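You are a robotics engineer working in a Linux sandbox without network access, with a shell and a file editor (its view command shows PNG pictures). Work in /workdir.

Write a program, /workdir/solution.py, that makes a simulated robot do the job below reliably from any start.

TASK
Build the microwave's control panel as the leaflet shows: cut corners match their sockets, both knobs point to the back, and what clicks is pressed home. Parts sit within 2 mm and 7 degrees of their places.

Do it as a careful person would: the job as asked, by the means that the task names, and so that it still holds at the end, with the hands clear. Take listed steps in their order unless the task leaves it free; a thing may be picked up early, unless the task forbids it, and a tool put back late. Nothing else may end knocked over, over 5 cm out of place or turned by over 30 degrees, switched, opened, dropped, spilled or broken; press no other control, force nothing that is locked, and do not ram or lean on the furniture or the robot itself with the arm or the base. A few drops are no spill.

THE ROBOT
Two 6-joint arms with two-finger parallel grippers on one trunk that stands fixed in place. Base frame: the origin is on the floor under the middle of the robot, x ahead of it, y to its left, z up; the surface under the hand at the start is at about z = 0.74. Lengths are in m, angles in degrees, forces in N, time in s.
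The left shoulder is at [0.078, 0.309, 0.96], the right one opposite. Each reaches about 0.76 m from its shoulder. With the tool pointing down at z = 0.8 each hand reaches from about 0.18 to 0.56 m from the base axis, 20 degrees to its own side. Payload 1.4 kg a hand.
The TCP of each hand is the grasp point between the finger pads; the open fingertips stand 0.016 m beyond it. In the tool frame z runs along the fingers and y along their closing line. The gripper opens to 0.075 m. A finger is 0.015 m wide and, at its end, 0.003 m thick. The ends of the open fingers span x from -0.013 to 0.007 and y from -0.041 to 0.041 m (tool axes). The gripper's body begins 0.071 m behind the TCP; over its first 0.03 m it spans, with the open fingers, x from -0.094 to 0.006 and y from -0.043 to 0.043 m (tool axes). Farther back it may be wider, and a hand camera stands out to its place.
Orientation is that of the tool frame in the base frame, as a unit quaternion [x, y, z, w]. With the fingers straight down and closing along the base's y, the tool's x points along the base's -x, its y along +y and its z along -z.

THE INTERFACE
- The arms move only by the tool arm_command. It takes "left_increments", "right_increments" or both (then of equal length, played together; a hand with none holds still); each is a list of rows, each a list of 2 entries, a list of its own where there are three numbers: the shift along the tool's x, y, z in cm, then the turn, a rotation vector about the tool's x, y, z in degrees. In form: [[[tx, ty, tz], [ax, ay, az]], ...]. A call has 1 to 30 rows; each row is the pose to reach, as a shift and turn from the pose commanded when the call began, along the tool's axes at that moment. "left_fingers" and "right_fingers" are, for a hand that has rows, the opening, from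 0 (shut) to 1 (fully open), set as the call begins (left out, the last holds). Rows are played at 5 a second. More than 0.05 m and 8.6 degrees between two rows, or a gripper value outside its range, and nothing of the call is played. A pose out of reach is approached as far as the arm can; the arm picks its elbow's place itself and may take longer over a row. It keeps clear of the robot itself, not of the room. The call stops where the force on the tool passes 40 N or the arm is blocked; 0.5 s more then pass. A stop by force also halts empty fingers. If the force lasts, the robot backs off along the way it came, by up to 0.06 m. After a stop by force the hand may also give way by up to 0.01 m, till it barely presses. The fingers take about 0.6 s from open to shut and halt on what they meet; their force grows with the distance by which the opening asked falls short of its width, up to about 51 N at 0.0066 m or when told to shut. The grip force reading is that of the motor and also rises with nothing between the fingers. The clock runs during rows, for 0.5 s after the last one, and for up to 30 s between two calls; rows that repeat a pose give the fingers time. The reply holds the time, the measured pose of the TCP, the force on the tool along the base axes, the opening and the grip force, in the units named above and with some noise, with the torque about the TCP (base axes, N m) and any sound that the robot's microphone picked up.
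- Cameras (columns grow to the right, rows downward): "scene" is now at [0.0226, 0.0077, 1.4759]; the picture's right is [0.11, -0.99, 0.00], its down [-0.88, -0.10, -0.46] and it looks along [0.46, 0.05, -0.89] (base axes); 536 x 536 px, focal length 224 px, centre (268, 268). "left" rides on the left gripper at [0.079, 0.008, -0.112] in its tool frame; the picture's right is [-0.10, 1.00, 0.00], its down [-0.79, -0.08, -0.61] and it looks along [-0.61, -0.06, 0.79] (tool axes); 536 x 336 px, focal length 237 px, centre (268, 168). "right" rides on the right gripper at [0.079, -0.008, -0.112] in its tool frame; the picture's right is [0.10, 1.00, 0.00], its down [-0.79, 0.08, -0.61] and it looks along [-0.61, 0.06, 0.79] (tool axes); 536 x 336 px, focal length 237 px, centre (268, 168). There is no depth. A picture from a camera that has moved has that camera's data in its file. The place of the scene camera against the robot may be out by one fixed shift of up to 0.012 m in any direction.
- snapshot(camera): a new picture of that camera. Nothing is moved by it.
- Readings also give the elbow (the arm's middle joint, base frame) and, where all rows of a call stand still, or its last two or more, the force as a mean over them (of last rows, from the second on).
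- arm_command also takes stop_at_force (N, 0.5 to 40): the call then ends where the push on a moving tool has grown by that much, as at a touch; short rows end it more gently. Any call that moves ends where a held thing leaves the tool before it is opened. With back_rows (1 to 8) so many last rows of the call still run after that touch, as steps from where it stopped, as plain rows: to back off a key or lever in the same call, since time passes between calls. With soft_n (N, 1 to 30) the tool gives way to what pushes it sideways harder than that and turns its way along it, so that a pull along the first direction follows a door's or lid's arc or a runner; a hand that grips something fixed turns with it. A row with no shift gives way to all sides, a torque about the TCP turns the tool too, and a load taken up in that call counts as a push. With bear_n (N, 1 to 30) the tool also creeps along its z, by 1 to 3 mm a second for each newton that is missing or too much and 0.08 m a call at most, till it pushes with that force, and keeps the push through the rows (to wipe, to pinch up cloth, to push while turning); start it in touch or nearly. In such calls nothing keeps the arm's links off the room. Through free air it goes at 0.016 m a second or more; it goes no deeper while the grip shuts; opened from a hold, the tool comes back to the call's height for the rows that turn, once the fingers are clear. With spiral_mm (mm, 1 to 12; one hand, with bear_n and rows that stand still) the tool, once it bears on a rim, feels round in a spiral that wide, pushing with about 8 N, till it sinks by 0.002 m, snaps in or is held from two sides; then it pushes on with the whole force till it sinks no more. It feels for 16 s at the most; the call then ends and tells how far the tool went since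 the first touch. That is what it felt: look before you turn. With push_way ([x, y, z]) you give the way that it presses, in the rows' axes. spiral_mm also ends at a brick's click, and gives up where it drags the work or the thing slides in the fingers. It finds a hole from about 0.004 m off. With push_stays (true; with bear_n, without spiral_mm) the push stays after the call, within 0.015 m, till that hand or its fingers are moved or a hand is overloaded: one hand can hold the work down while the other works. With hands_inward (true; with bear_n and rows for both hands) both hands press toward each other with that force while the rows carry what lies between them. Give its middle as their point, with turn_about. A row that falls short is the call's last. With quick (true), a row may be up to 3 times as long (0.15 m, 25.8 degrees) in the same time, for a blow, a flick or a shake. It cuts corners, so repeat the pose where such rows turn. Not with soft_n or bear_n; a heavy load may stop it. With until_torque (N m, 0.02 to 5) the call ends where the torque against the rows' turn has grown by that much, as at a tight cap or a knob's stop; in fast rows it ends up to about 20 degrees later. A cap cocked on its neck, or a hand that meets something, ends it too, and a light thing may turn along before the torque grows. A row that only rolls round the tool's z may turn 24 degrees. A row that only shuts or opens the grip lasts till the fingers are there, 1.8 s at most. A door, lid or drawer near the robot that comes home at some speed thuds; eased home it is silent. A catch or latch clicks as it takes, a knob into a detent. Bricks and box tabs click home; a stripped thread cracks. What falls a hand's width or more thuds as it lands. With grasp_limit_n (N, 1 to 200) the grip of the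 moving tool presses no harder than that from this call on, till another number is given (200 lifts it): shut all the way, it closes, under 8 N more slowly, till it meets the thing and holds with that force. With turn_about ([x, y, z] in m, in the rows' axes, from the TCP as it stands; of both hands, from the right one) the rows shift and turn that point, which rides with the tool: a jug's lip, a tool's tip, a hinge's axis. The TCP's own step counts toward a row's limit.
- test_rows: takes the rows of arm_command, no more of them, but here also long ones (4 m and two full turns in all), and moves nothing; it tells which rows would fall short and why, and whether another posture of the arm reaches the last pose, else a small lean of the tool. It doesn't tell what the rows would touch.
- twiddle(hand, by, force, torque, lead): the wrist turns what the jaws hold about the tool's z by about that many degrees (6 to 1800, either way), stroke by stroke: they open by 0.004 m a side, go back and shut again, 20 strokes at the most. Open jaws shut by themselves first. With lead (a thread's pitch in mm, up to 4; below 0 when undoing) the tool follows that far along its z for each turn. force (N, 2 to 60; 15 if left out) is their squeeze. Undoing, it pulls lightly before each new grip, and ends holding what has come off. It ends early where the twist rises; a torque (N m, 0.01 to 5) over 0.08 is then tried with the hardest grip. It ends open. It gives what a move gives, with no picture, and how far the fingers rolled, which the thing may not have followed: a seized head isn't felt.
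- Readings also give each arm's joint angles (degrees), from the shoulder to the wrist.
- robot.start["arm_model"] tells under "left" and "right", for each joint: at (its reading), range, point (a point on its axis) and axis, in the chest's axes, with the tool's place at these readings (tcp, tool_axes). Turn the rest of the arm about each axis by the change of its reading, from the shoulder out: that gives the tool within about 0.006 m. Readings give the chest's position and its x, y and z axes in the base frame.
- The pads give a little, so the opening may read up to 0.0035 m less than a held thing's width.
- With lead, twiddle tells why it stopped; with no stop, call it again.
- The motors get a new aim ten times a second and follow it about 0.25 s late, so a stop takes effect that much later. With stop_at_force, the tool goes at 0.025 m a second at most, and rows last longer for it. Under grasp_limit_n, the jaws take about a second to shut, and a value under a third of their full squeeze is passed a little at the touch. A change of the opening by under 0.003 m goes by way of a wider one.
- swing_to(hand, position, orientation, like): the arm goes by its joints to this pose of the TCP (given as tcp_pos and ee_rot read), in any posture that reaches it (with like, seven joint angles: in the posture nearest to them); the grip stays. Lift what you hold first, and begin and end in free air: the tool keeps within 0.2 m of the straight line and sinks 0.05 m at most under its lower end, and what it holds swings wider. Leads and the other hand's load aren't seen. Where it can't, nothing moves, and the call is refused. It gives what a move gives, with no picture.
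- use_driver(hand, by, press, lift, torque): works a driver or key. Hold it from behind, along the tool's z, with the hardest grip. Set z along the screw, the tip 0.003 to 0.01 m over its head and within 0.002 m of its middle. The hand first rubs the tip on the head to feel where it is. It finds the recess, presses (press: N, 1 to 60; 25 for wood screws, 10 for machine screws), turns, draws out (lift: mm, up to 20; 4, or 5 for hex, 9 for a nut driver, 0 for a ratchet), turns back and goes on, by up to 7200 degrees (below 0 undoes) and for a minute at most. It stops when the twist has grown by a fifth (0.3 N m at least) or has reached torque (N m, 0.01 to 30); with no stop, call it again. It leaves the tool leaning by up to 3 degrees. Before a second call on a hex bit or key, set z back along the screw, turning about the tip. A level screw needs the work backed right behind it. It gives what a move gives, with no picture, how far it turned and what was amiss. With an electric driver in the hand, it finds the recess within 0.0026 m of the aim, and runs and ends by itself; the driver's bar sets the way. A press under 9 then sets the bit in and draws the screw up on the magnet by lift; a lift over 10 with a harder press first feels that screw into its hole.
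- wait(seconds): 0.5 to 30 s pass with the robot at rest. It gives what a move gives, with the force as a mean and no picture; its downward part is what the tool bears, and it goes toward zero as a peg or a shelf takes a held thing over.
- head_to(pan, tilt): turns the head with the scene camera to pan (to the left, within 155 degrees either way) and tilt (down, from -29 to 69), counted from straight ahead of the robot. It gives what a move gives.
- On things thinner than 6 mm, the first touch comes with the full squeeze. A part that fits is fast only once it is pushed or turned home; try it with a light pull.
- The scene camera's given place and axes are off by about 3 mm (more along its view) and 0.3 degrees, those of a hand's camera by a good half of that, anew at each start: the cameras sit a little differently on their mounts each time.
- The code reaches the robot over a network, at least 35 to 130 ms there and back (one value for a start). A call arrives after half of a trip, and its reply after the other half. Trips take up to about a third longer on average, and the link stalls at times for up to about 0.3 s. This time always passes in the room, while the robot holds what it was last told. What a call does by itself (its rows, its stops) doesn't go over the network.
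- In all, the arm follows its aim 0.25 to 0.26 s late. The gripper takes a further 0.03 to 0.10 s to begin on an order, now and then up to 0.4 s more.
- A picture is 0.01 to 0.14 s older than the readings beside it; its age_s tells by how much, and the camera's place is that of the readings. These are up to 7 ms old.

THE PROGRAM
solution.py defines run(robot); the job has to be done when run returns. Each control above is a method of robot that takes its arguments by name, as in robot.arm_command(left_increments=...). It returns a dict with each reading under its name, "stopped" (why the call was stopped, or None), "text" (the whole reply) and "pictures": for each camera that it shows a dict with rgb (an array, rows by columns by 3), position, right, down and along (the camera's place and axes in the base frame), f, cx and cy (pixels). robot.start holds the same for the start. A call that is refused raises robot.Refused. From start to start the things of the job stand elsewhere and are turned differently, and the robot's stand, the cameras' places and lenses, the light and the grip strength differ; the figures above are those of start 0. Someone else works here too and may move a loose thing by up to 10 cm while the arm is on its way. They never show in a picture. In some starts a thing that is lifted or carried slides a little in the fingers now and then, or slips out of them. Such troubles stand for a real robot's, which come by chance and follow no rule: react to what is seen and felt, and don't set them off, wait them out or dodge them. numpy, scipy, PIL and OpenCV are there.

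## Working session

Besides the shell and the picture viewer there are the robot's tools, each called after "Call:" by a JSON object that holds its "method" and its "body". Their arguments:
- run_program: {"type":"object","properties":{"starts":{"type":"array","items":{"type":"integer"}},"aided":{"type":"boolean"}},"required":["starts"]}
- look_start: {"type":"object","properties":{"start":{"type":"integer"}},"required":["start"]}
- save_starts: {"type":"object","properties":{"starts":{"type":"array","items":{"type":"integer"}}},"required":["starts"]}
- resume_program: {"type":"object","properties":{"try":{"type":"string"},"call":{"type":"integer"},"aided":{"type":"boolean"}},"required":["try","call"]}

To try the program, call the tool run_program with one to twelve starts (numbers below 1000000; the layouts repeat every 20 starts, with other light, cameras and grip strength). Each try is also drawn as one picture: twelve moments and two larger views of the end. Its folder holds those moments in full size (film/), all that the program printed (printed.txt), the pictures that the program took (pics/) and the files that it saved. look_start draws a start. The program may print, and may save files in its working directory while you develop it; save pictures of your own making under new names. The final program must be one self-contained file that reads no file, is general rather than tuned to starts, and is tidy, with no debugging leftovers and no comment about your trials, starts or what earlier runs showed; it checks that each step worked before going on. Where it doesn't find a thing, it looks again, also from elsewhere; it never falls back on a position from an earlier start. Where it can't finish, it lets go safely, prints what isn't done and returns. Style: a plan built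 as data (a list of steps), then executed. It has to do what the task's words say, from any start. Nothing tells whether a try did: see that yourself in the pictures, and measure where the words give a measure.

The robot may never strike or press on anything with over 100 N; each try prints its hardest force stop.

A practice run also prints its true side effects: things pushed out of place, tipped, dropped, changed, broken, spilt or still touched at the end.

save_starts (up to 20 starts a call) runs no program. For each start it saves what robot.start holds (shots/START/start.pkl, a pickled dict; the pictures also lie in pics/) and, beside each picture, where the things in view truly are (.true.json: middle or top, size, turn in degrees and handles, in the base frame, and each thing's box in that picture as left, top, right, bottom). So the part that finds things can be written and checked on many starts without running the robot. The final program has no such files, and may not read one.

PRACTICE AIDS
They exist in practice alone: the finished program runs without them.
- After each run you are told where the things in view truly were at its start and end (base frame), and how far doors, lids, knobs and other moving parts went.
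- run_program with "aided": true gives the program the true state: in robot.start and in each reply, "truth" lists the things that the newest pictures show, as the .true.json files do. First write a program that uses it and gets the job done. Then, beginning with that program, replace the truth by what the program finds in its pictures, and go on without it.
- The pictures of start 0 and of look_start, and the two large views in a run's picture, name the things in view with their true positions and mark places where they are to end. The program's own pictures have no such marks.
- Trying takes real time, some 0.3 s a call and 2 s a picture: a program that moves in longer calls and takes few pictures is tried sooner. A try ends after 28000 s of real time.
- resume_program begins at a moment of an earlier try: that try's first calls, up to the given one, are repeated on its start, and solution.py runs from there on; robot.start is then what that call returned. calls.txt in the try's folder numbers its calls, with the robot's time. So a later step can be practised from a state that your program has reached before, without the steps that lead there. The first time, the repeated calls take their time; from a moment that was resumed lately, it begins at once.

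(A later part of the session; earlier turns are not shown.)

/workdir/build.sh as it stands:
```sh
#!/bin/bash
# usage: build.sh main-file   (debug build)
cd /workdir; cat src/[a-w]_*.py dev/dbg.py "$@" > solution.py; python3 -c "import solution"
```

```bash
cd /workdir && cat src/j_handling.py
```

```text
# ---------------------------------------------------------------- looking about

CALIBRATION_VIEWS = ((0, -10, 15, 230, 33), (30, -45, 10, 200, 30), (60, 25, 22, 190, 40), (80, 0, 0, 200, 22), (10, -15, 38, 180, 58),
                     (-10, -85, 22, 180, 45), (70, 0, 5, 290, 42), (90, 50, 20, 170, 42))
SURVEY_VIEWS = ((45, 5, 95, 70, 0, 0), (15, 40, 70, 60, 0, 90), (5, 20, 110, 40, -30, 90), (-25, 40, 70, 50, 0, 90), (-35, 10, 120, 50, -30, 90),
                (-50, 0, 100, 75, 0, 0), (-35, 30, 90, 80, 0, -30), (-15, 40, 80, 60, 30, -90), (-25, 40, 70, 50, -30, -60),
                (-15, 40, 70, 50, -30, -60), (-5, 40, 70, 40, -30, -30), (0, 10, 85, 80, 0, 0))


def placed(things):
    return [(thing.kind.shape, thing.pose) for thing in things]


def others_than(bench, thing):
    return placed(other for other in bench.things if other is not thing)


def terrain_of(bench, margin=4.0):
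    held = [arm.held for arm in bench.arms]
    return Terrain(bench.board, placed(thing for thing in bench.things if thing not in held), margin)


def park(bench, arm):
    home = np.array([48 * arm.outward, 0, 100, 65, 0, 0.0])
    if np.abs(arm.joints - home).max() > 6:
        travel(arm, arm.pose_at(home), terrain_of(bench), headroom=50)


def make_way(bench, arm):
    for other in bench.arms:
        if other is not arm:
            park(bench, other)


def viewpoint(arm, target, heading, pitch, distance, lean):
    """The tool pose whose camera sees the target from that distance, on a line that leans so far from the vertical."""
    R = pointing(heading, pitch)
    eye = target + distance * (turn(2, heading) @ turn(1, -lean))[:, 2]
    return frame(eye - R @ arm.mount[:3, 3], R)


def learn_arm(bench, arm, stray):
    """Looks for the board, if it isn't known yet, and then at it from many sides; stray shifts the search along x."""
    s = arm.outward
    for y, heading in ((30, -10), (-60, -25), (120, 0)):
        if bench.board is None:
            with suppress(Trouble):
                travel(arm, viewpoint(arm, np.array([520 + stray, s * y, 0]), s * heading, 15, 290, 32), terrain_of(bench))
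                bench.look(arm)
    for y, heading, pitch, distance, lean in CALIBRATION_VIEWS if bench.board is not None else ():
        poses = (viewpoint(arm, apply(bench.board, [-s * y, 0, 0]), s * heading, pitch + more, distance, min(lean + more, 60))
                 for more in range(0, 30, 5))
        pose = next((pose for pose in poses if arm.leeway(pose) > 8), None)
        if pose is not None:
            with suppress(Trouble):
                travel(arm, pose, terrain_of(bench), headroom=70)
                bench.look(arm)
    park(bench, arm)


def take_bearings(bench):
    """Finds the board and calibrates both arms on it."""
    for arm in bench.arms:
        found = bench.find_mount(arm)
        park(bench, arm)
        if not found:
            bench.find_mount(arm)
    for stray in (0, -40, 40):
        for arm in bench.arms:
            if len(arm.sightings) < 5:
                learn_arm(bench, arm, stray)
    if any(len(arm.sightings) < 5 for arm in bench.arms):
        raise Trouble('the board is not to be seen')
    bench.board_sigmas = (0.01, 0.01, 0.001)


def look_around(bench, stray=0.0, wanted=lambda: False):
    """Surveys the whole table, or until something that is wanted shows; stray varies the views by some degrees."""
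    for arm in bench.arms:
        make_way(bench, arm)
        for joints in SURVEY_VIEWS:
            joints = (joints + bench.rng.uniform(-stray, stray, 6) * [1, 0, 0, 0.3, 0.5, 2]) * arm.outward ** np.array([1, 0, 0, 0, 1, 1])
            with suppress(Trouble):
                travel(arm, arm.pose_at(joints), terrain_of(bench), FULL_OPENING, headroom=70)
                bench.survey(bench.look(arm))
            if wanted():
                return


def views_of(bench, spot, distance, swings):
    """Yields views of a spot from that distance, swung round it by these angles, with the arm that gets there best."""
    arm = min(bench.arms, key=lambda arm: apart(arm.root, spot) + 0.5 * apart(arm.pose, spot))
    make_way(bench, arm)
    toward = np.degrees(np.arctan2(*(spot - arm.root)[1::-1, 3]))
    terrain = terrain_of(bench)
    for swing in swings:
        poses = (viewpoint(arm, spot[:3, 3], toward + swing, pitch, distance, pitch + 18) for pitch in (15, 25, 35, 0, 45, -15))
        pose = next((pose for pose in poses if arm.leeway(pose) > 5 and terrain.clearance(pose, hand_points(FULL_OPENING)) > 15
                     and reachable(arm, pose, 0)), None)
        if pose is not None:
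            travel(arm, pose, terrain, FULL_OPENING, headroom=40)
            yield bench.look(arm, learn=False)


# ---------------------------------------------------------------- taking up and setting down

SLIDES = np.vstack([lattice([0], [0, 4, 8], [-18, -8, 8, 18]), lattice([0], [-3, 0, 3, 6, 9, 12], [0]), lattice([-2.5, 2.5], [0], [0])])


def spread(*sigmas):
    return np.diag(np.array(sigmas, float) ** 2)


def along_sight(eye, pose, sigma):
    """The covariance of a shift of the pose along the line of sight."""
    ray = np.r_[unit(apply(inv(pose), eye)), 0, 0, 0]
    return sigma ** 2 * np.outer(ray, ray)


def sight_shift(camera, pose, height):
    """The shift along the line of sight that raises a part by that height."""
    sight = pose[:3, 3] - camera[:3, 3]
    return sight * height / sight[2]


def refine(view, camera, kind, pose, doubt, blockers=(), blur=0.6):
    """Updates a part's pose of that covariance from a picture taken at that camera pose; its size there may be off by blur pixels.

    The fit's support is not a number where too little of the part shows.
    """
    T = inv(camera) @ pose
    size_bias = along_sight(camera[:3, 3], pose, blur * T[2, 3] ** 2 / (view.focus * kind.size[:2].mean()))
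    prior = np.linalg.inv(doubt)
    fit = fit_edges(view, kind.shape, T, prior, blockers, bias=size_bias + spread(0.05, 0.05, 0.05, 0.5, 0.5, 0.1))
    if kind in KNOBS:
        fit.pose = by_pointer(view, kind, fit.pose, 24)
    return Fit(camera @ fit.pose, prior + fit.information, fit.support if fit.count > 30 else np.nan, fit.count, fit.evidence)


def seen_in(bench, views, thing, pose, doubt):
    """A part's pose as these views have it, going by this guess, and the mean support."""
    supports = []
    for view in views:
        fit = refine(view, view.pose, thing.kind, pose, doubt, bench.around(view, thing), 2.5)
        pose, doubt = fit.pose, fit.doubt
        supports += [] if np.isnan(fit.support) else [fit.support]
    return pose, np.mean(supports or 0)


def nearest_turn(kind, pose, like):
    """The same placing of a symmetric part, turned to be closest to another."""
    angle = gap(pose, like)[5]
    return pose @ frame(yaw=angle - wrap(angle, kind.period))


def reachable(arm, T, height):
    path = np.vstack([np.linspace(arm.joints, arm.joints_at(raised(T, height + 60)), 5)[1:], arm.joints_at(raised(T, np.array([height, 0]))),
                      arm.joints_at(frame([-8, 0, -6]) @ T)])
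    return arm.allows(path)


def first_reachable(hold, choices):
    for _, pose, is_seat in choices:
        if reachable(hold.arm, pose @ hold.tool, 25):
            return pose, is_seat
    raise Trouble('the hand can take its part nowhere')


def rise(arm, height):
    """Lifts the hand straight up, or as nearly so as the arm reaches."""
    T = raised(arm.pose, height)
    if arm.leeway(T) > 0:
        arm.glide(T, learn=False)
    else:
        arm.follow(lifted(arm.joints[None], np.array([height])), pace=0.6, learn=False)
    if height > 20:
        arm.realign()


def inspect(bench, arm, thing):
    """Looks at a loose part from close by. Returns the view, and by how much the part is turned against what was known."""
    kind, view = thing.kind, bench.look(arm)
    if thing.askew:
        fit = refine(view, view.pose, kind, thing.pose, spread(1.5, 1.5, 1.5, 4, 4, 4), bench.around(view, thing))
    else:
        fit = recognise(view, thing.looks, thing.pose, bench.around(view, thing))
    pose, support = nearest_turn(kind, fit.pose, thing.pose), fit.support
    note('  inspect', pose[:3, 3], yaw_of(pose), support, truth_at(pose, 25))  #D
    if not support > 0.6:
        bench.forget(thing, thing.pose)
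        bench.survey(view)
        raise Trouble(f'the {kind.name} is not where it was')
    before, thing.pose, thing.score, thing.distance = thing.pose, pose, support, 200
    return view, gap(before, pose)[5]


def pick(bench, thing, choices):
    """Takes a part up in the first of these ways that the robot allows, and returns the hold as it turned out."""
    kind = thing.kind
    for cost, hold, opening in choices[:30]:
        make_way(bench, hold.arm)
        if reachable(hold.arm, thing.pose @ hold.tool, HOVER):
            break
        thing.tried += (hold,)
    else:
        raise Trouble(f'no hand can take the {kind.name}')
    arm = hold.arm
    note('PICK', kind.name, thing.pose[:2, 3], yaw_of(thing.pose), arm.side, 'cost', cost, 'width', hold.grip.width, 'opening', opening, 'short', hold.grip.short, 'tip', hold.grip.tip, 'pitch', np.degrees(np.arcsin(-hold.tool[2, 0])), 'heading', wrap(yaw_of(thing.pose @ hold.tool) - 180))  #D
    travel(arm, raised(thing.pose @ hold.tool, HOVER), terrain_of(bench), opening)
    view, turned = inspect(bench, arm, thing)
    if kind.round and not hold.seats:
        hold.tool = frame(yaw=-turned) @ hold.tool
    elif abs(turned) > 12:
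        raise Trouble(f'the {kind.name} lies another way round')
    thing.tried += (hold,)
    doubt = along_sight(view.pose[:3, 3], thing.pose, 1.0 if view.anchored else 2.0) + spread(0.5, 0.5, 0.3, 0.6, 0.6, 2)
    pose = first = view.to_arm @ thing.pose
    slack = 1.1 if hold.seats or kind in (FUSE, FASCIA) else min(2.5, (kind.top - hold.grip.tip) / 3)

    def tool():
        steady = frame(yaw=gap(pose, first)[5] * kind.round)
        return (pose if thing.askew else level(pose, pose[2, 3])) @ steady @ hold.tool

    def follow_up(motion):
        closer = bench.look(arm, anchor=False)
        fit = refine(closer, closer.pose, thing.looks, pose, doubt + motion, bench.around(closer, thing))
        note('  track', gap(pose, fit.pose), fit.support, 'z', fit.pose[2, 3], 'tool', gap(fit.pose @ hold.tool, arm.pose))  #D
        if fit.support < 0.4:
            raise Trouble(f'lost sight of the {kind.name}')
        thing.pose = frame(apply(inv(view.to_arm), fit.pose[:3, 3]), thing.pose[:3, :3])
        return fit.pose, fit.doubt

    arm.settle(raised(tool(), 14), 2.5, 4)
    pose, doubt = follow_up(spread(0.5, 0.5, 0.3, 0.1, 0.1, 0.3))
    for _ in range(3):
        arm.settle(tool(), 1.8, slack)
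        pose, doubt = follow_up(spread(0.4, 0.4, 0.25, 0.1, 0.1, 0.3))
        miss = arm.pose[:3, 3] - tool()[:3, 3]
        if np.hypot(*miss[:2]) < 2.5 and abs(miss[2]) < slack + 0.4:
            break
    if miss[2] > 4:
        bench.survey(view)
        raise Trouble(f'the fingers do not get down beside the {kind.name}')
    if hold.grip.width < 10 and not thing.askew:
        arm.work([(2, raised(tool(), -2), 0 * UP), (2, raised(tool(), -2), -UP)], PAD[0])
        note('NOTE table', apply(arm.pose, PAD)[:, 2].min() - pose[2, 3])  #D
        pose = frame(0.8 * sight_shift(arm.pose @ arm.mount, pose, np.clip(apply(arm.pose, PAD)[:, 2].min() - pose[2, 3], -3, 2))) @ pose
    arm.grip(0, hold.grip.squeeze)
    note('  gripped', arm.opening, arm.reply[f'{arm.side}_grasp_force'])  #D
    grip, skew = hold.grip, 0 if kind.round else hold.skew
    excess = arm.opening + min(1.3, grip.squeeze / 30) - grip.width
    if not -3.5 < excess < 3.5 + (3 if thing.askew else 0.25 * skew):
        bench.forget(thing, thing.pose)
        raise Trouble(f'the fingers missed the {kind.name}')
    jammed = (skew > 5 or tilt_of(thing.pose) > 20) and excess > 1.6
    if jammed:
        grip = replace(grip, width=grip.width + excess, seats=False)
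    arm.held, arm.in_hand = thing, pinched(grip, inv(arm.pose) @ pose, turns=not (kind.round or jammed))
    arm.hand_doubt = in_pads(arm, np.eye(4), 0.8, 0.3, 0.8, 0.4, 1.0, 0.4) + doubt * np.outer(*2 * [[1, 1, 1, 0, 0, 0]])
    arm.hand_doubt[5, 5] += 25 * kind.round
    arm.hand_doubt[2, 2] -= 0.55
    thing.askew = False
    check_hold(bench, arm, bench.look(arm, anchor=False), 0.6)
    rise(arm, 25)
    check_hold(bench, arm, bench.look(arm, anchor=False), 0.6)
    return Hold(arm, inv(arm.in_hand), grip)


def pinched(grip, in_hand, turns):
    """Where shutting fingers leave a part: upright midway between the pads and, if it turns, with its sides flat against them."""
    centre = frame([grip.x, 0, grip.tip + 3])
    T = in_hand @ centre
    across = T[1, :3] * [1, 1, 0]
    across = T[:3, :3] @ unit(np.round(across) if turns else across)
    axis = np.cross(across, [0, 1, 0])
    return frame(T[:3, 3] * [1, 0, 1], rot(unit(axis) * np.degrees(np.arcsin(np.linalg.norm(axis)))) @ T[:3, :3]) @ inv(centre)


def in_pads(arm, axes, *sigmas):
    """The covariance of the held part's pose for these spreads of a shift and turn between the pads, along axes of the tool."""
    across = carry_over(inv(arm.in_hand) @ frame([0, 0, 11]) @ axes)
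    return across @ spread(*sigmas) @ across.T


def check_hold(bench, arm, view, blur=2.5):
    """Measures anew how the part sits in the hand; it may have slid down, or turned about the line between the pads."""
    kind, blockers = arm.held.kind, bench.around(view, arm.held)
    if arm.opening < EMPTY:
        raise Trouble(f'the {kind.name} slipped out')
    plumb = frame(R=turn(1, np.degrees(np.arctan2(-arm.pose[2, 0], -arm.pose[2, 2]))))
    doubt = arm.hand_doubt + in_pads(arm, plumb, 0.12, 0.08, 0.5, 0.05, 0.6, 0.05) + spread(0, 0, 0, 0, 0, kind.round)
    best = refine(view, arm.mount, kind, arm.in_hand, doubt, blockers, blur)
    if best.support < 0.78 and kind is not FUSE:
        doubt, pads = doubt + in_pads(arm, plumb, 0.7, 0.1, 2, 0.1, 3, 0.1), frame([0, 0, 11]) @ plumb

        def plausibility(fit):
            aside, _, drop, _, swing, _ = gap(inv(fit.pose) @ pads, inv(arm.in_hand) @ pads)
            return fit.evidence - 0.012 * abs(swing) - 0.04 * abs(aside) - 0.03 * max(0, drop - 8) - 0.01 * max(0, -drop)

        others = [refine(view, arm.mount, kind, pads @ nudge([aside, 0, drop, 0, swing, 0]) @ inv(pads) @ arm.in_hand, doubt, blockers)
                  for aside, drop, swing in SLIDES]
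        others = [fit for fit in others if fit.support > 0 and apply(inv(fit.pose), PAD)[:, 2].min() < kind.top]
        best = max([best, *others], key=lambda fit: plausibility(fit) + 0.05 * (fit is best))
    note('  in hand', gap(arm.in_hand, best.pose), best.support, 'opening', arm.opening)  #D
    if np.abs(gap(arm.in_hand, best.pose) / [1, 1, 1, 3, 3, 3]).max() > 1.6: note('NOTE slid', np.round(gap(arm.in_hand, best.pose)).astype(int).tolist(), best.support)  #D
    if best.support < 0.42:
        raise Shifted(f'the {kind.name} has shifted in the fingers')
    arm.in_hand, arm.hand_doubt = best.pose, best.doubt


def let_go(bench, hold, pose):
    """Opens the fingers halfway to whatever stands beside them and rises straight up, leaving the part at that pose."""
    arm, terrain = hold.arm, terrain_of(bench, margin=0.3)
    tool = raised(pose @ inv(arm.in_hand), 2)
    free = next((more for more in range(2, 28) if terrain.clearance(tool, finger_points(hold.grip.width + more), -9) < 0), 28)
    if arm.load.any():
        arm.relax()
    arm.held.pose, arm.held = pose, None
    arm.grip(min(max(hold.grip.width, arm.opening) + np.clip(free / 2, 4, 0.7 * hold.grip.room), FULL_OPENING))
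    rise(arm, 32)


def put(bench, hold, spot):
    """Sets the held part down on the table, even if it no longer shows how it sits in the hand."""
    arm = hold.arm
    note('PUT', spot[:2, 3], yaw_of(spot))  #D
    travel(arm, raised(spot, 20) @ inv(arm.in_hand), terrain_of(bench))
    view = bench.look(arm)
    with suppress(Shifted):
        check_hold(bench, arm, view)
    down = view.to_arm @ spot @ inv(arm.in_hand)
    arm.work([(3, raised(down, 4), 0 * UP), (3, raised(down, -2), 0 * UP), (3, raised(down, -2), -2 * UP)], foot_of(hold))
    note('  down', gap(view.to_arm @ spot, arm.pose @ arm.in_hand))  #D
    let_go(bench, hold, level(inv(view.to_arm) @ arm.pose @ arm.in_hand))


def foot_of(hold):
    """The point of the held part's foot that lies under the fingers, in the tool's frame."""
    return apply(hold.arm.in_hand, [hold.grip.x, 0, 0])
```

```bash
cd /workdir && cat src/k_fallen.py
```

```text
# ---------------------------------------------------------------- finding and righting a part that has fallen

# How far the tone of each paint may stray in a picture; a vivid paint strays more.
TONE_SIGMAS = [0.45, 0.14, 0.12] + np.outer(np.maximum(0, np.hypot(*tone(RGB).T[1:]) - 0.4), [0, 0.25, 0.13])
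QUARTER_TURNS = Rotation.create_group('O').as_matrix()
WIDE_PITCHES = (-33, -27, *PITCHES, 57)
# Which end face shows a pattern: the relay's top (1) is printed, and keycaps and knobs are hollow underneath (-1).
PATTERNED = {RELAY: 1} | dict.fromkeys(KEYS + KNOBS, -1)


class Traces:
    """What a view shows beyond the known things: for each paint and pixel, how much better that paint explains it than they do."""

    def __init__(self, bench, view, kind):
        self.view, self.kind = view, kind
        scene = [(shape, bench.board) for shape in (BOLT_TABS, BOARD, CLIPS)] + placed(thing for thing in bench.things if thing.fitted)
        solids = [(apply(T, np.vstack([low, high])), PAINTS.index(paint)) for shape, T in scene for low, high, paint in shape.solids]
        expected = np.zeros(view.rgb.shape[:2], 'i2')
        for corners, paint in sorted(solids, key=lambda solid: solid[0][:, 2].max()):
            cv2.fillConvexPoly(expected, cv2.convexHull(np.round(view.pixel(corners) * 8).astype('i4')), paint, shift=3)
        present = np.array([cv2.dilate((expected == paint).astype('u1'), np.ones((3, 3), 'u1')) > 0 for paint in range(len(PAINTS))])
        for thing in bench.loose():
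            if thing.kind is not kind and thing.score > 0.5:
                present[np.unique(thing.kind.shape.paints)] |= view.cover(bench.in_the_way(view, [thing]), 3)
        seen = Colours(view, []).open & view.inside(view.grid(), 0)
        likeness = self.likeness(np.where(seen, expected, -1))
        self.gains = np.log(likeness / (likeness * present).max(0)).clip(-1, 1.5).astype('f4') * seen
        self.image = np.dstack([view.tone, self.gains[np.unique(kind.shape.paints)].max(0)])

    def likeness(self, expected):
        """How like each paint each pixel is. A pale paint may lie in shade; what is brighter than most of the fascia is not the fascia."""
        tones, fascia = self.view.tone, PAINTS.index('fascia')
        cast = np.median((tones - tone(RGB)[expected])[expected >= 0], 0) if expected.max() >= 0 else 0
        misses = (tones - cast - tone(RGB)[:, None, None]) / TONE_SIGMAS[:, None, None]
        misses[..., 0] *= np.where((misses[..., 0] < 0) & (RGB.min(1) > 150)[:, None, None], 0.65, 1)
        if (expected == fascia).sum() > 500:
            brighter = (tones[..., 0] - np.percentile(tones[expected == fascia, 0], 75)) / 0.09
            misses[fascia, ..., 0] = np.where(brighter > 0, brighter, np.minimum(misses[fascia, ..., 0], 0))
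        return 0.03 + np.exp(-0.5 * (misses ** 2).sum(-1))

    def patch(self, spots):
        """How much there is of the part's paints about these points."""
        blur = 0.25 * self.kind.size.min() * self.view.focus / 240
        return sample(cv2.GaussianBlur(self.image[..., 3], (0, 0), blur), self.view.pixel(spots))

    def outline(self, poses, width):
        """For each pose, how well the part's outline, taken that wide, parts its own paints from the rest of the picture."""
        shape, view = self.kind.shape, self.view
        points, a, b = (values[::len(shape.points) // 200 + 1] for values in (shape.points, shape.face_a, shape.face_b))
        T = inv(view.pose) @ poses
        eye = inv(T)[:, :3, 3]
        rim = (eye @ a.T > (points * a).sum(1)) != (eye @ b.T > (points * b).sum(1))
        soft = cv2.GaussianBlur(self.image, (0, 0), 0.6 * width)
        inner, outer = (sample(soft, view.project(apply(T, points + side * width * unit(a + b)))) for side in (-1, 1))
        edge = np.tanh(np.linalg.norm(inner[..., :3] - outer[..., :3], axis=2) / 0.3)
        return ((inner[..., 3] - np.maximum(outer[..., 3], 0) + 0.7 * edge) * rim).sum(1) / (rim.sum(1) + 1)

    def filling(self, pose):
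        """The gain over all the pixels that the part would fill, as a share of its usual area."""
        shape, view, T = self.kind.shape, self.view, inv(self.view.pose) @ pose
        v, u = np.nonzero(view.cover([(shape, T)]))
        faces = shape.cast(T, view.rays(np.c_[u, v]))[1] if len(u) else np.zeros(0, int)
        area = self.kind.size @ np.roll(self.kind.size, 1) / 2 * (view.focus / T[2, 3]) ** 2
        return (self.gains[shape.paints[faces], v, u] * (faces >= 0)).sum() / area

    def pattern(self, pose):
        """Up to 1 where the patterned end shows its pattern; down to -1 where it shows none, or where the plain end shows one."""
        kind = self.kind
        sight = unit(apply(inv(pose), self.view.pose[:3, 3]))[2]
        face = lattice(*np.outer(kind.size[:2], np.linspace(-0.27, 0.27, 12)), [kind.size[2] * (sight > 0)])
        light = sample(self.view.tone, self.view.pixel(apply(pose, face))[None])[..., 0]
        contrast = np.tanh((np.ptp(np.percentile(light, (15, 85))) - 0.11) / 0.05)
        expected = np.clip(2 * sight, -1, 1) ** 3 * PATTERNED.get(kind, 0)
        return expected * (contrast if expected > 0 else max(contrast, 0))


def about_middle(kind, poses, motions):
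    return poses @ kind.middle @ motions @ inv(kind.middle)


def climb(bench, traces, poses, widths):
    """Improves each of these poses by random steps that get finer. Returns them, the best first."""
    kind = traces[0].kind
    turning = np.degrees(2.6 / np.hypot(kind.size[[1, 0, 0]], kind.size[[2, 2, 1]]))
    for width in widths:
        steps = bench.rng.normal(size=(len(poses), 30, 6)) * np.r_[1, 1, 1, turning] * width * np.linspace(0, 1, 30)[:, None]
        trials = about_middle(kind, poses[:, None], nudge(steps))
        scores = sum(trace.outline(trials.reshape(-1, 4, 4), width) for trace in traces).reshape(len(poses), -1)
        poses = trials[np.arange(len(poses)), scores.argmax(1)]
    return poses[np.argsort(-scores.max(1))]


def leads(bench, traces, near, reach):
    """Rough poses at which a fallen part may rest within that reach, the best first."""
    kind, rng, count = traces[0].kind, bench.rng, 8000
    terrain = terrain_of(bench, margin=0.3)
    spots = lattice(*2 * [np.arange(-reach, reach + 1, 3)], [0]) + near[:3, 3] * [1, 1, 0]
    spots[:, 2] = terrain.under(spots) + kind.size.min() / 2
    shown = np.mean([trace.patch(spots[None])[0] for trace in traces], 0)
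    chance = np.exp(5 * shown - apart(frame(spots), near) / 50)
    spots = rng.choice(spots, count, p=chance / chance.sum()) + rng.normal(size=(count, 3)) * 2
    sides = np.where(rng.random((count, 1, 1)) < 0.5, np.eye(3), rng.choice(QUARTER_TURNS, count))
    axes = rot(rng.normal(size=(count, 3)) * rng.uniform(0, 20, (count, 1))) @ turn(2, rng.uniform(0, 360, count)) @ sides
    if kind is FASCIA:
        axes = near[:3, :3] @ rot(rng.normal(size=(count, 3)) * [12, 3, 6])
        spots = near[:3, 3] + rng.normal(size=(count, 3)) * reach / 7
    poses = frame(spots, axes) @ inv(kind.middle)
    points = kind.shape.points[::len(kind.shape.points) // 80 + 1]
    poses = raised(poses, -terrain.clearance(poses, points) - rng.uniform(0, 5, count))
    scores = sum(np.concatenate([trace.outline(some, 2.5) for some in np.array_split(poses, 8)]) for trace in traces)
    poses = poses[np.argsort(-scores)[:1000]]
    crowd = np.tril(apart(poses[:, None] @ kind.middle, poses @ kind.middle) < 20).sum(1)
    return climb(bench, traces, poses[crowd <= (12 if reach > 50 else 40)][:50], (3, 2.5, 2, 2, 1.5, 1.5, 1.2, 1.2))


def wobble(kind, pose):
    """The turn that would bring a part to rest on its nearest face."""
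    normals = ConvexHull(kind.shape.corners).equations[:, :3]
    axis = np.cross(normals[(normals @ pose[2, :3]).argmin()], -pose[2, :3])
    return unit(axis) * np.degrees(np.arcsin(min(1, np.linalg.norm(axis))))


def locate(bench, views, kind, near):
    """The likeliest reading of a fallen part at that spot, whichever way up it lies. On level ground it must rest on a face."""
    traces, terrain = [Traces(bench, view, kind) for view in views], terrain_of(bench, margin=1.0)

    def on_the_level(pose):
        return np.ptp(terrain.under(apply(pose, kind.shape.points))) < 1

    def rested(pose):
        return about_middle(kind, pose, frame(R=rot(wobble(kind, pose))))

    def reading(pose):
        thing = Thing(kind, pose, distance=200, askew=True, fell=True)
        for _ in range(2):
            pose, support = seen_in(bench, views, thing, rested(pose) if on_the_level(pose) else pose, spread(1.5, 1.5, 1.5, 5, 5, 5))
        filling, pattern = np.mean([(trace.filling(pose), trace.pattern(pose)) for trace in traces], 0)
        lean = np.linalg.norm(wobble(kind, pose)) * on_the_level(pose)
        thing.pose, thing.score = pose, support + 0.35 * np.tanh(1.3 * filling) + 0.1 * pattern + 0.04 * pose[2, 2] - 0.01 * lean
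        thing.feat = (support, filling, pattern, pose[2, 2], lean)  #D
        return thing

    poses, turns, found = leads(bench, traces, near, 15), frame(R=QUARTER_TURNS), []
    turned = climb(bench, traces, about_middle(kind, poses[0], turns), (2, 2, 1.5, 1.5, 1.2, 1.2))
    poses = [*poses[:8], *turned[:12], *about_middle(kind, rested(poses[0]), turns)]
    for _ in range(4):
        found = sorted(found + [reading(pose) for pose in poses], key=lambda thing: -thing.score)
        poses = [about_middle(kind, thing.pose, nudge(bench.rng.normal(size=6) * [2, 2, 2, 6, 6, 6])) for thing in found[:8] * 2]
    DBG['found'] = found  #D
    return found[0]


def search(bench, kind, near):
    """Looks for a part that may have fallen about there, and then closely at each lead. Takes it into the list and tells whether it showed."""
    traces = [Traces(bench, view, kind) for view in views_of(bench, frame([-30, 0, 0]) @ level(near, 15), 290, (0, 50, -50))]
    fillings = [(np.mean([trace.filling(pose) for trace in traces]), pose) for pose in leads(bench, traces, near, 160)] if traces else []
    spots, found = [pose @ kind.middle for filling, pose in sorted(fillings, key=lambda entry: -entry[0]) if filling > 0.05], []
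    for _ in range(3):
        if spots and not any(thing.score > 0.98 for thing in found):
            views = list(views_of(bench, spots[0], 200, (0, 50, -50)))
            found += [locate(bench, views, kind, spots[0])] if views else []
            if views: note('NOTE search', kind.name, spots[0][:3, 3], len(views), (found[-1].pose @ kind.middle)[:3, 3], tilt_of(found[-1].pose), yaw_of(found[-1].pose), found[-1].score, truth_at(found[-1].pose, 30))  #D
            spots = [spot for spot in spots if apart(spot, spots[0]) > 20]
    found = [thing for thing in found if thing.score > 0.8]
    if found:
        take_in(bench, max(found, key=lambda thing: thing.score))
    return bool(found)


def take_in(bench, thing):
    """Enters a part that was found by a search, in place of whatever was believed to stand there."""
    if thing.kind is FUSE:
        thing.pose = about_middle(FUSE, thing.pose, frame(R=turn(1, np.degrees(np.arctan2(*thing.pose[2, [0, 2]])))))
    if tilt_of(thing.pose) < 8 and thing.pose[2, 3] < 4:
        thing.pose, thing.askew = level(thing.pose), False
    thing.score = 0.8
    bench.things = [other for other in bench.things if other.fitted or other.kind is BLOCK or not clash(other, thing)
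                    or other.kind is not thing.kind and other.score > 0.6] + [thing]


def releases(tool):
    """Ways to let go of a part that is held any way round, the best first: cost, the hand's pitch and the quarter turns left to go.

    The wrist turns it as near upright as it can, and it drops the rest of the way.
    """
    ways = []
    for quarters in range(-2, 3):
        needed = np.degrees(np.arctan2(-tool[2, 0], -tool[2, 2])) - 90 * quarters
        ways += [(3.5 * abs(quarters) + abs(needed - pitch) / 15 + ((pitch - 19) / 42) ** 2, pitch, quarters)
                 for pitch in {*WIDE_PITCHES, np.clip(needed, WIDE_PITCHES[0], WIDE_PITCHES[-1])} if abs(needed - pitch) < 33]
    return sorted(ways)


def fallen_picks(bench, thing, terrain):
    """Ways to take up a part that leans or lies on its side, about a closing line that is nearly level."""
    kind, found = thing.kind, []
    for grip, skew in product(kind.grips, (0, -16, 16, -32, 32)):
        closing = turn(2, skew) @ thing.pose[:3, :3] @ turn(2, grip.heading)[:, 1]
        if abs(closing[2]) > 0.65:
            continue
        ahead = unit(np.cross(closing, UP))
        waist = frame(apply(thing.pose, [grip.x, 0, (grip.tip + kind.top) / 2]), np.c_[ahead, closing, np.cross(ahead, closing)])
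        for depth, arm, room in product((6, 4, 2, 0), bench.arms, (18, 11, 6)):
            tools = waist @ np.array([grasp(Grip(0, 0, grip.width, -depth), pitch) for pitch in WIDE_PITCHES])
            opening = min(grip.width + room + 0.3 * abs(skew), FULL_OPENING)
            costs = strain(arm, tools, opening, terrain) + np.where(apply(tools, PAD)[..., 2].min(1) > 0, 0, np.inf)
            costs += ((6 - depth) / 5.5) ** 2 + 6 / room + 3 * abs(closing[2]) + abs(skew / 9) ** 1.3
            for tool, cost in zip(inv(thing.pose) @ tools[np.isfinite(costs)], costs[np.isfinite(costs)]):
                hold = Hold(arm, tool, replace(grip, seats=False))
                found.append((cost + releases(tool)[0][0] + sum(map(hold.likeness, thing.tried)), hold, opening))
    return sorted(found, key=lambda entry: entry[0])


def leaning_rests(ground, hold, origin):
    """Where to let go of a part that is held any way round: on its foot, or else on a side from which it can be righted next."""
    kind, choices = ground.kind, []
    spots = (ground.free_spots()[:, None] @ frame(yaw=np.arange(0, 360, kind.period))).reshape(-1, 4, 4)
    for price, pitch, quarters in releases(hold.tool)[:6]:
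        lean = frame(R=pointing(0, pitch) @ hold.tool[:3, :3].T) @ inv(kind.middle)
        lean = raised(lean, -apply(lean, kind.shape.corners)[:, 2].min())
        righting = Hold(hold.arm, grasp(Grip(0, 0, 0, 4), -20 if quarters > 0 else 48), hold.grip)
        onward = price + (ground.staging(righting, spots) if quarters else 0)
        choices += [(cost, spot @ lean, False) for cost, spot, _ in ground.rests(replace(hold, tool=lean @ hold.tool), origin, spots, onward)]
    return sorted(choices, key=lambda entry: entry[0])


def set_down(bench, hold):
    """Puts a held part on a free spot of the table. One that has fallen is looked at afresh from there."""
    arm, thing = hold.arm, hold.arm.held
    ground, here = Ground(bench, thing.kind, others_than(bench, thing)), arm.pose @ arm.in_hand
    spot = first_reachable(hold, leaning_rests(ground, hold, here))[0]
    note('NOTE set down', tilt_of(thing.pose), tilt_of(spot))  #D
    put(bench, hold, spot)
    if thing.fell or tilt_of(spot) > 5:
        bench.forget(thing, spot @ thing.kind.middle)
```

```bash
cd /workdir && cat src/k_seating.py; cat dev/dbg.py dev/x_drop.py dev/x_full.py
```

```text
# ---------------------------------------------------------------- seating parts

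BESIDE_BOARD = np.array([0, -65, 48.0])


@dataclass(eq=False)
class Step:
    """One part of the leaflet.

    x: its place along the board; foot: its foot's height over the board when home; entry: that height when it first meets its seat;
    way: how it is brought in; press: where it is pressed till it clicks, if it does; plug: the size of what has to mate.
    """
    kind: Kind
    x: float
    foot: float
    entry: float
    way: callable
    press: tuple = None
    plug: tuple = None

    def seats(self, board):
        return board @ frame([self.x, 0, self.foot], yaw=np.arange(0, 360, self.kind.period))


def shove(pose, down=0.0, along=(0, 0), rows=2):
    """A stroke: the part goes to the pose while it is pressed down and pushed sideways."""
    return rows, pose, np.array([*along, -down], float)


class Seating:
    """A held part over its seat. Poses and forces are given in the seat's frame."""

    def __init__(self, bench, hold, step, goal):
        self.bench, self.hold, self.arm, self.step, self.goal = bench, hold, hold.arm, step, goal
        self.mouth, self.view, self.clicks = step.entry - step.foot, None, clicks(bench)

    def tool(self, pose):
        return self.view.to_arm @ self.goal @ pose @ inv(self.arm.in_hand)

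    @property
    def part(self):
        """Where the part is by the arm's readings."""
        return inv(self.view.to_arm @ self.goal) @ self.arm.pose @ self.arm.in_hand

    @property
    def miss(self):
        return gap(frame(), self.part)

    def look(self, learn=False):
        earlier, self.view = self.view, self.bench.look(self.arm, learn=learn)
        if earlier is not None and earlier.anchored and not self.view.anchored and not learn:
            self.view.to_arm, self.view.anchored = earlier.to_arm, True
        check_hold(self.bench, self.arm, self.view)
        note('  MISS', self.view.anchored, self.miss, truth_at(self.goal))  #D

    def hover(self, pose, within=1.5):
        for _ in range(3):
            self.arm.settle(self.tool(pose), within / 1.5, 2.5)
            self.look()
            if apart(self.part, pose) + abs(np.radians(gap(pose, self.part)[5])) * self.step.kind.size[0] / 5 < within:
                break

    def work(self, *strokes):
        self.arm.work([(rows, self.tool(pose), self.goal[:3, :3] @ force) for rows, pose, force in strokes], foot_of(self.hold))
        note('   felt', strokes[-1][2], self.miss)  #D

    def land(self, pose, force):
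        """Comes down by position, and pushes only once it must be in touch: a push into free air would carry the soft arm aside."""
        self.work(shove(raised(pose, 1)), shove(raised(pose, -2)), shove(raised(pose, -2), force))

    def lift_off(self):
        self.arm.relax()
        rise(self.arm, max(4, self.mouth + 6 - self.miss[2]))

    def shift_to(self, height):
        """The shift along the line of sight, the least certain direction, that brings the part's foot to that height."""
        part = self.part
        return sight_shift(part @ inv(self.arm.in_hand) @ self.arm.mount, raised(part, 8), height - part[2, 3])

    def gauge(self):
        """Corrects the part's distance from the camera, knowing that its foot rests on the seat's mouth."""
        part, shift = self.part, self.shift_to(self.mouth)
        note('  gauge', -np.sign(shift[2]) * np.linalg.norm(shift))  #D
        if np.linalg.norm(shift) < 4.5:
            self.arm.in_hand = self.arm.in_hand @ inv(part) @ frame(0.7 * shift) @ part

    def clicked(self):
        return clicks(self.bench) > self.clicks

    def is_in(self):
        miss = self.miss[:3]
        return -4 < miss[2] < 0.5 * self.mouth and min(np.hypot(*miss[:2]), np.hypot(*(miss + self.shift_to(0))[:2])) < 3.5


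def clicks(bench):
    """How many parts are clicked home, going by the sounds of those that went in and those that came out again."""
    return bench.sounds.count('snap') - bench.sounds.count('pop')


def corner_first(seating, sense, offset):
    """Dips one corner, slides it against the seat's walls and then stands the part up, so that errors of some mm don't matter."""
    step, arm, mouth = seating.step, seating.arm, seating.mouth
    plug = np.array(step.plug or step.kind.size[:2])
    corners = unit(disc(2, corners=8)) if step.kind.round else rect(2, 2)
    dip = 3.0 if step.kind.round else np.clip(0.11 * plug.min(), 1.5, 3.0)
    terrain = terrain_of(seating.bench, margin=1.0)

    def canted(corner, back, height=0.0):
        slope = np.degrees(np.arctan(np.minimum(dip / plug, 0.22))) * corner
        return nudge([*(-sense * back * corner), mouth + height, -slope[1], slope[0], 0])

    def awkwardness(corner):
        tool = seating.tool(canted(corner, offset))
        squeeze = terrain.clearance(raised(inv(seating.view.to_arm) @ tool, 1), hand_points(arm.opening + 1.5)) < 0
        return 3 * squeeze + sense * unit(corner) @ inv(arm.in_hand)[:2, 0]

    corners = [corner for corner in corners if arm.leeway(seating.tool(canted(corner, offset, 6))) > 0]
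    for corner in (4 * sorted(corners, key=awkwardness))[:4]:
        note(' way', corner)  #D
        along = sense * unit(corner)
        seating.hover(canted(corner, offset, 6))
        seating.land(canted(corner, offset), 2.2)
        for push in (1.0, 1.8, 2.6):
            seating.work(shove(canted(corner, -0.6, -2), 2.2, push * along, 3))
            if seating.miss[:2] @ along > 4:
                break
        else:
            seating.work(shove(frame([0, 0, mouth - 3]), 3, 1.5 * along, 4), shove(frame(), 6, rows=4), shove(frame(), 6),
                         shove(frame(), 2, rows=3))
        if seating.clicked():
            return True
        seating.look()
        if seating.is_in():
            return True
        if np.hypot(*seating.miss[:2]) < 6 and tilt_of(seating.part) < 4:
            seating.gauge()
        seating.lift_off()
    return False


def into_socket(seating):
    return corner_first(seating, 1, 2.6)


def over_peg(seating):
    return corner_first(seating, -1, 1.7 if seating.step.kind.round else 2.0)


def onto_clips(seating):
    """Lays the fuse into the mouths of its clips, with the fingers between the two."""
    for _ in range(6):
        seating.hover(frame([0, 0, seating.mouth + 5]), 1.2)
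        seating.land(frame([0, 0, seating.mouth]), 1.5)
        seating.arm.relax()
        seating.look()
        x, y, z = seating.miss[:3] - [0, 0, seating.mouth]
        note('NOTE lay', x, y, z)  #D
        if abs(x) < 1.3 and abs(y) < 3 and z < 4:
            return True
        seating.lift_off()
    return False


def onto_posts(seating):
    """Lowers the fascia over the shafts; once they are through, the pointed posts lead it on while it is wiggled and pressed."""
    def heights():
        return apply(seating.part, POSTS)[:, 2]

    seating.arm.glide(seating.tool(frame(BESIDE_BOARD * UP)))
    seating.arm.settle(seating.tool(frame([0, 0, 32])), 2, 3)
    wiggled = 0
    for aim in ((0, 0), (0, 0), *disc(2.2, corners=4), *disc(3.4, corners=6)):
        note(' way', aim)  #D
        seating.hover(frame([*aim, seating.mouth + 9]), 1.0)
        seating.land(frame([*aim, seating.mouth + 1]), 1.0)
        seating.look()
        if heights().mean() < seating.mouth + 1.2:
            for force, twist in ((2.5, 0), (3.5, 0.4), (3.5, -0.4), (6, 0.4), (6, -0.4), (9, 0)):
                seating.work(shove(frame([0, 0, heights().mean() - 2], yaw=twist), force, rows=4))
                note('    ends', heights())  #D
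                if heights().max() < 6.5:
                    return True
            seating.look()  #D
            wiggled += 1
        seating.lift_off()
        if wiggled == 2:
            break
    return False


def seat(bench, hold, step, goal):
    """Brings the held part into its seat and lets it go."""
    arm, seating = hold.arm, Seating(bench, hold, step, goal)
    note('SEAT', yaw_of(goal), 'pitch', np.degrees(np.arcsin(-hold.tool[2, 0])), 'heading', wrap(yaw_of(goal @ hold.tool) - 180), 'leeway', arm.leeway(goal @ hold.tool), 'tip', apply(hold.tool, PAD)[:, 2].min())  #D
    travel(arm, goal @ frame(BESIDE_BOARD if step.kind is FASCIA else [0, 0, seating.mouth + 16]) @ inv(arm.in_hand), terrain_of(bench))
    seating.look(learn=True)
    if not step.way(seating):
        raise Trouble(f'the {step.kind.name} does not go in')
    for force in (13, 20) if step.press and step.kind is not FUSE else ():
        if not seating.clicked():
            seating.work(shove(frame(), force, rows=5), shove(frame(), force), shove(frame(), 2, rows=4))
    arm.held.fitted = True
    let_go(bench, hold, goal)


def hand_for(bench, tools, opening, terrain):
    """The arm that takes one of these tool poses most easily, and the index of that pose."""
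    costs = np.array([strain(arm, raised(tools, 3), opening, terrain) + np.abs(gap(arm.pose, tools)[:, 3:]).sum(1) / 300
                      + (apart(arm.pose, tools) > 100) for arm in bench.arms])
    for side, i in np.column_stack(np.unravel_index(np.argsort(costs, None)[:8], costs.shape)):
        arm = bench.arms[side]
        make_way(bench, arm)
        if np.isfinite(costs[side, i]) and reachable(arm, tools[i], 20):
            return arm, i
    raise Trouble('no hand reaches there')


def poke(bench, thing, point, forces=(10, 17, 24)):
    """Presses on a part with the shut fingertips, harder and harder till something clicks."""
    headings = (-30, 0, 30) if thing.kind is FUSE else range(-90, 91, 30)
    tools = np.array([grasp(Grip(0, heading, 0, 0), pitch) for heading in headings for pitch in PITCHES])
    tips = np.array([PAD[(PAD @ tool[2, :3]).argmin()] for tool in tools])
    tools = frame(apply(thing.pose, point) - apply(tools, tips[:, None])[:, 0]) @ tools
    arm, i = hand_for(bench, tools, 0, terrain_of(bench, margin=1.0))
    note('POKE', thing.kind.name, arm.side, 'pitch', np.degrees(np.arcsin(-tools[i][2, 0])), 'heading', wrap(yaw_of(tools[i]) - 180))  #D
    travel(arm, raised(tools[i], 22), terrain_of(bench), 0)
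    tool, before = bench.look(arm, learn=False).to_arm @ tools[i], clicks(bench)
    proud = 4.7 if thing.kind is FUSE else 1.5
    arm.settle(raised(tool, proud + 5), 0.9, 2.5)
    try:
        arm.work([(3, raised(tool, proud - 3), 0 * UP), (2, raised(tool, proud - 3), -3 * UP)], tips[i])
        for force in forces:
            note('  poked', force, arm.pose[:3, 3] - tool[:3, 3])  #D
            if clicks(bench) > before or apart(arm.pose, tool) > 5:
                break
            arm.work([(5, tool, -force * UP), (1, tool, -force * UP)], tips[i])
        arm.relax()
    except Stopped:
        pass
    rise(arm, 30)


def centre_fuse(bench, fuse):
    """Shuts the fingers round the fuse's ends and its clips together, as low as the end stops allow, which sets it between them."""
    tools = fuse.pose @ np.array([grasp(Grip(0, heading, 32, 1.9), pitch) for heading in (0, 180) for pitch in PITCHES])
    arm, i = hand_for(bench, tools, 43, terrain_of(bench, margin=1.0))
    note('NOTE centre')  #D
    travel(arm, raised(tools[i], 22), terrain_of(bench), 43)
    tool = bench.look(arm, learn=False).to_arm @ tools[i]
    for higher in (0, 1.1, 2.2, 3.3):
        arm.settle(raised(tool, higher), 1.5, 0.7)
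        arm.relax()
        arm.grip(0)
        width = arm.opening
        note('NOTE width', arm.opening, arm.pose[2, 3] - tool[2, 3])  #D
        arm.grip(43)
        if width < 32.5:
            break
    rise(arm, 30)


def how_it_sits(bench, views, step, thing):
    """The pose of a part that has been let go in its seat, and the fit's support. It may lean, or lie on the seat's mouth."""
    kind, mouth = thing.kind, step.entry - step.foot
    views = sorted(views, key=lambda view: -crosswise((inv(thing.pose) @ view.pose)[:3, 3]))
    if kind is FUSE:
        doubt, starts = spread(0.3, 2, 0.5, 3, 0.1, 1), [frame([0, y, z]) for y in (0, -3, 3) for z in (0, mouth)]
    else:
        leans = [(angle * x, angle * y) for angle in (9, 18, 30) for x, y in ((1, 0), (0, 1), (-1, 0), (0, -1)) if kind is not FASCIA]
        doubt = spread(0.7, 0.7, 1.5, 3, 3, 2)
        starts = [frame(), frame([0, 0, mouth])] + [frame([0, 0, 6]) @ nudge([0, 0, 0, *lean, 0]) @ frame([0, 0, -6]) for lean in leans]
    found = [seen_in(bench, views, thing, thing.pose @ start, doubt) for start in starts]
    bonus = 0.0 if kind is FUSE else 0.1
    pose, support = max(found, key=lambda entry: entry[1] + bonus * (entry is found[0]))
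    note('  AFTER', kind.name, len(views), gap(thing.pose, pose), support, found[0][1], truth_at(thing.pose))  #D
    return pose, support


import pickle, time, os
np.set_printoptions(precision=2, suppress=True, linewidth=220)
DBG = dict(calls=0, views=0, truth={}, t0=time.time(), last=[])
def fmt(a):
    if isinstance(a, (float, np.floating)): return f'{a:.2f}'
    if isinstance(a, (list, tuple)): return '[' + ' '.join(fmt(x) for x in a) + ']'
    if isinstance(a, np.ndarray): return '[' + ' '.join(f'{x:.2f}' for x in a.ravel()) + ']'
    return str(a)
def note(*a):
    with open('log.txt', 'a') as f: f.write(f"c{DBG['calls']} v{DBG['views']} " + ' '.join(fmt(x) for x in a) + '\n')
def gist(reply):
    return [l for l in reply['text'].split('\n') if l and not l.startswith(('left_', 'right_', 'chest', 'head')) and 'joints allow' not in l and 'stops so far' not in l]
def trace_call(arm, reply):
    DBG['calls'] += 1
    if DBG['calls'] > DBG.get('budget', 1300): raise RuntimeError('budget')
    odd = gist(reply)[1:]
    if odd: note('TEXT', odd)
def trace_truth(r):
    DBG['calls'] += 1
    DBG['last'] = r.get('truth') or []
    if 'heard' in r['text']: note('SNAPSHOT TEXT', [l for l in r['text'].split('\n') if 'heard' in l])
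    for t in DBG['last']: DBG['truth'][(t['name'], tuple(np.round(t['centre'][:2], 2)))] = t
def trace_view(bench, arm, view):
    DBG['views'] += 1
    ok, png = cv2.imencode('.png', view.rgb.astype('u1'))
    pickle.dump(dict(png=png, f=view.focus, pose=view.pose, side=arm.side, mount=arm.mount, opening=arm.opening, board=bench.board, truth=DBG['last'], anchored=view.anchored,
                     held=None if arm.held is None else (arm.held.kind.name, arm.in_hand), things=[(t.kind.name, bench.place_of(t), t.fitted) for t in bench.things]), open(f"v{DBG['views']:03d}.pkl", 'wb'))
def report(bench):
    for t in bench.things: note('THING', t.kind.name, t.pose[:3, 3], yaw_of(t.pose), t.score, t.distance)
    pickle.dump(list(DBG['truth'].values()), open('truth.pk', 'wb'))
    print(len(bench.things), 'things; missing', [k.name for k in KINDS if sum(t.kind is k for t in bench.things) < 1 + (k is SWITCH)], 'cpu', round(time.process_time()), 'real', round(time.time() - DBG['t0']))
def state_of(bench):
    arms = [{k: v for k, v in a.__dict__.items() if k not in ('robot', 'reply', 'held', 'sounds')} for a in bench.arms]
    return dict(arms=arms, board=bench.board, board_sigmas=bench.board_sigmas, covariance=bench.covariance, things=[(t.kind.name, t.pose, t.score, t.distance, t.fitted) for t in bench.things],
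                held=[None if a.held is None else bench.things.index(a.held) for a in bench.arms], calls=DBG['calls'], views=DBG['views'], extra=getattr(bench, 'extra', None))
def checkpoint(bench):
    pickle.dump(state_of(bench), open(f"ck{DBG['calls']:04d}.pk", 'wb')); note('CHECKPOINT')
def restore(bench, path):
    s = pickle.load(open(path, 'rb')); K = {k.name: k for k in KINDS}
    bench.board, bench.board_sigmas, bench.covariance = s['board'], s['board_sigmas'], s['covariance']
    bench.things = [Thing(K[n], *rest) for n, *rest in s['things']]
    for a, d, h in zip(bench.arms, s['arms'], s['held']): a.__dict__.update(d); a.held = None if h is None else bench.things[h]
    DBG['calls'], DBG['views'] = s['calls'], s['views']
    return s

def resumed(robot, path):
    bench = object.__new__(Bench); bench.robot = robot; bench.rng = np.random.default_rng(0); bench.sounds = []; bench.missed = {}; bench.silent = []
    bench.arms = [object.__new__(Arm) for _ in range(2)]
    for a in bench.arms: a.robot = robot; a.reply = robot.start; a.load = np.zeros(6); a.sounds = bench.sounds
    restore(bench, '/workdir/runs/' + path)
    for a in bench.arms: a.read(robot.start)
    return bench
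def trace_move(arm, before, aims, path, moved, learn):
    with open('moves.pk', 'ab') as f: pickle.dump(dict(side=arm.side, before=before, aims=aims, goal=path[-1], q=arm.q, joints=arm.joints, way=arm.way, moved=moved, learn=learn, call=DBG['calls'], held=arm.held is not None), f)
def truth_at(goal, r=14):
    return [(t['name'][-6:], np.array(t['centre']) * 1000, np.array(t['foot_top_z']) * 1000, t['yaw'], t['tilt']) for t in DBG['last'] if apart(frame(np.array(t['centre']) * 1000), goal) < r]
HOOK = None


DBG['budget'] = 1500
real_seat, dropped = seat, set()
luck = np.random.default_rng()
def seat(bench, hold, step, goal):
    if step in dropped or luck.random() > CHANCE:
        dropped.add(step)
        return real_seat(bench, hold, step, goal)
    dropped.add(step)
    arm = hold.arm
    for _ in range(30):
        where = bench.board @ frame([luck.uniform(-45, 45), luck.uniform(-42, 22), 0]) @ inv(bench.board) @ goal @ frame(yaw=luck.uniform(-25, 25) * (1 if step.kind is not FASCIA else 0.2))
        where = raised(where, luck.uniform(14, 30) - terrain_of(bench).clearance(where, foot_points(step.kind)))
        if arm.leeway(where @ inv(arm.in_hand)) > 3: break
    travel(arm, where @ inv(arm.in_hand), terrain_of(bench))
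    note('NOTE DROP', step.kind.name, gap(bench.board, where))
    arm.grip(min(75, arm.opening + 14))
    lost = arm.pose @ arm.in_hand
    rise(arm, 40)
    arm.grip(0)
    bench.forget(arm.held, frame([*luck.normal(size=2) * 10, 0]) @ lost); arm.held = None
    raise Trouble('dropped on purpose')
CHANCE = 0.3
def run(robot):
    bench = Bench(robot)
    global print
    real, print = print, lambda *a: note('PRINT', *a)
    try:
        take_bearings(bench)
        look_around(bench)
        for step in PLAN:
            try: carry_out(bench, step)
            except Trouble as t: real('FAILED ' + step.kind.name); note('NOTE FAILED', step.kind.name); break
        withdraw(bench)
    except Exception as e:
        import traceback
        note('CRASH', traceback.format_exc())
        real('CRASH ' + repr(e)[:100])


final_run = run
def shown(*a, real=print):
    note('PRINT', *a)
    if not a[0].startswith(('Taking', 'While')): real(a[0][:90])
def run(robot):
    globals()["print"] = shown
    try:
        final_run(robot)
    except Exception as e:
        import traceback
        note('CRASH', traceback.format_exc())
        print('CRASH ' + repr(e)[:100])
```

```bash
cd /workdir && ./build.sh dev/x_drop.py && echo ok && cat dev/sm.py
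```

```text
ok
"""sm.py RUN.. : one line per pick"""
import sys,re
for run in sys.argv[1:]:
    print('==',run); out=''
    for l in open(f'/workdir/runs/{run}/log.txt'):
        m=re.match(r'c(\d+) v(\d+) +(\S+) ?(.*)',l)
        if not m: continue
        c,v,k,r=m.groups(); n=[float(x) for x in re.findall(r'-?\d+\.?\d*',r)]
        if k=='PICK':
            if out: print(out)
            out=f"c{c} v{v} {r.split(' [')[0][:10]} {'L' if ' left ' in r else 'R'}{n[3]:.1f}"
        elif k=='PUT': out+=' PUT'
        elif k=='SEAT': out+=f' SEAT(v{v} p{n[1]:.0f} h{n[2]:.0f})'
        elif k=='way': out+=' w'
        elif k=='gauge': out+=f' g{n[0]:.1f}'
        elif k=='TEXT': out+=' <'+r.strip('[]').replace('heard: ','')[:34]+'>'
        elif k=='TROUBLE': out+=f' !c{c}v{v} {r[4:50]}!'
        elif k=='POKE': out+=' POKE'
        elif k=='NOTE': out+=' '+r[:60]
        elif k=='AFTER': out+=' A('+' '.join(f'{x:.1f}' for x in n[:7])+')'
        elif k=='CRASH': out+=' CRASH'
    print(out)
```

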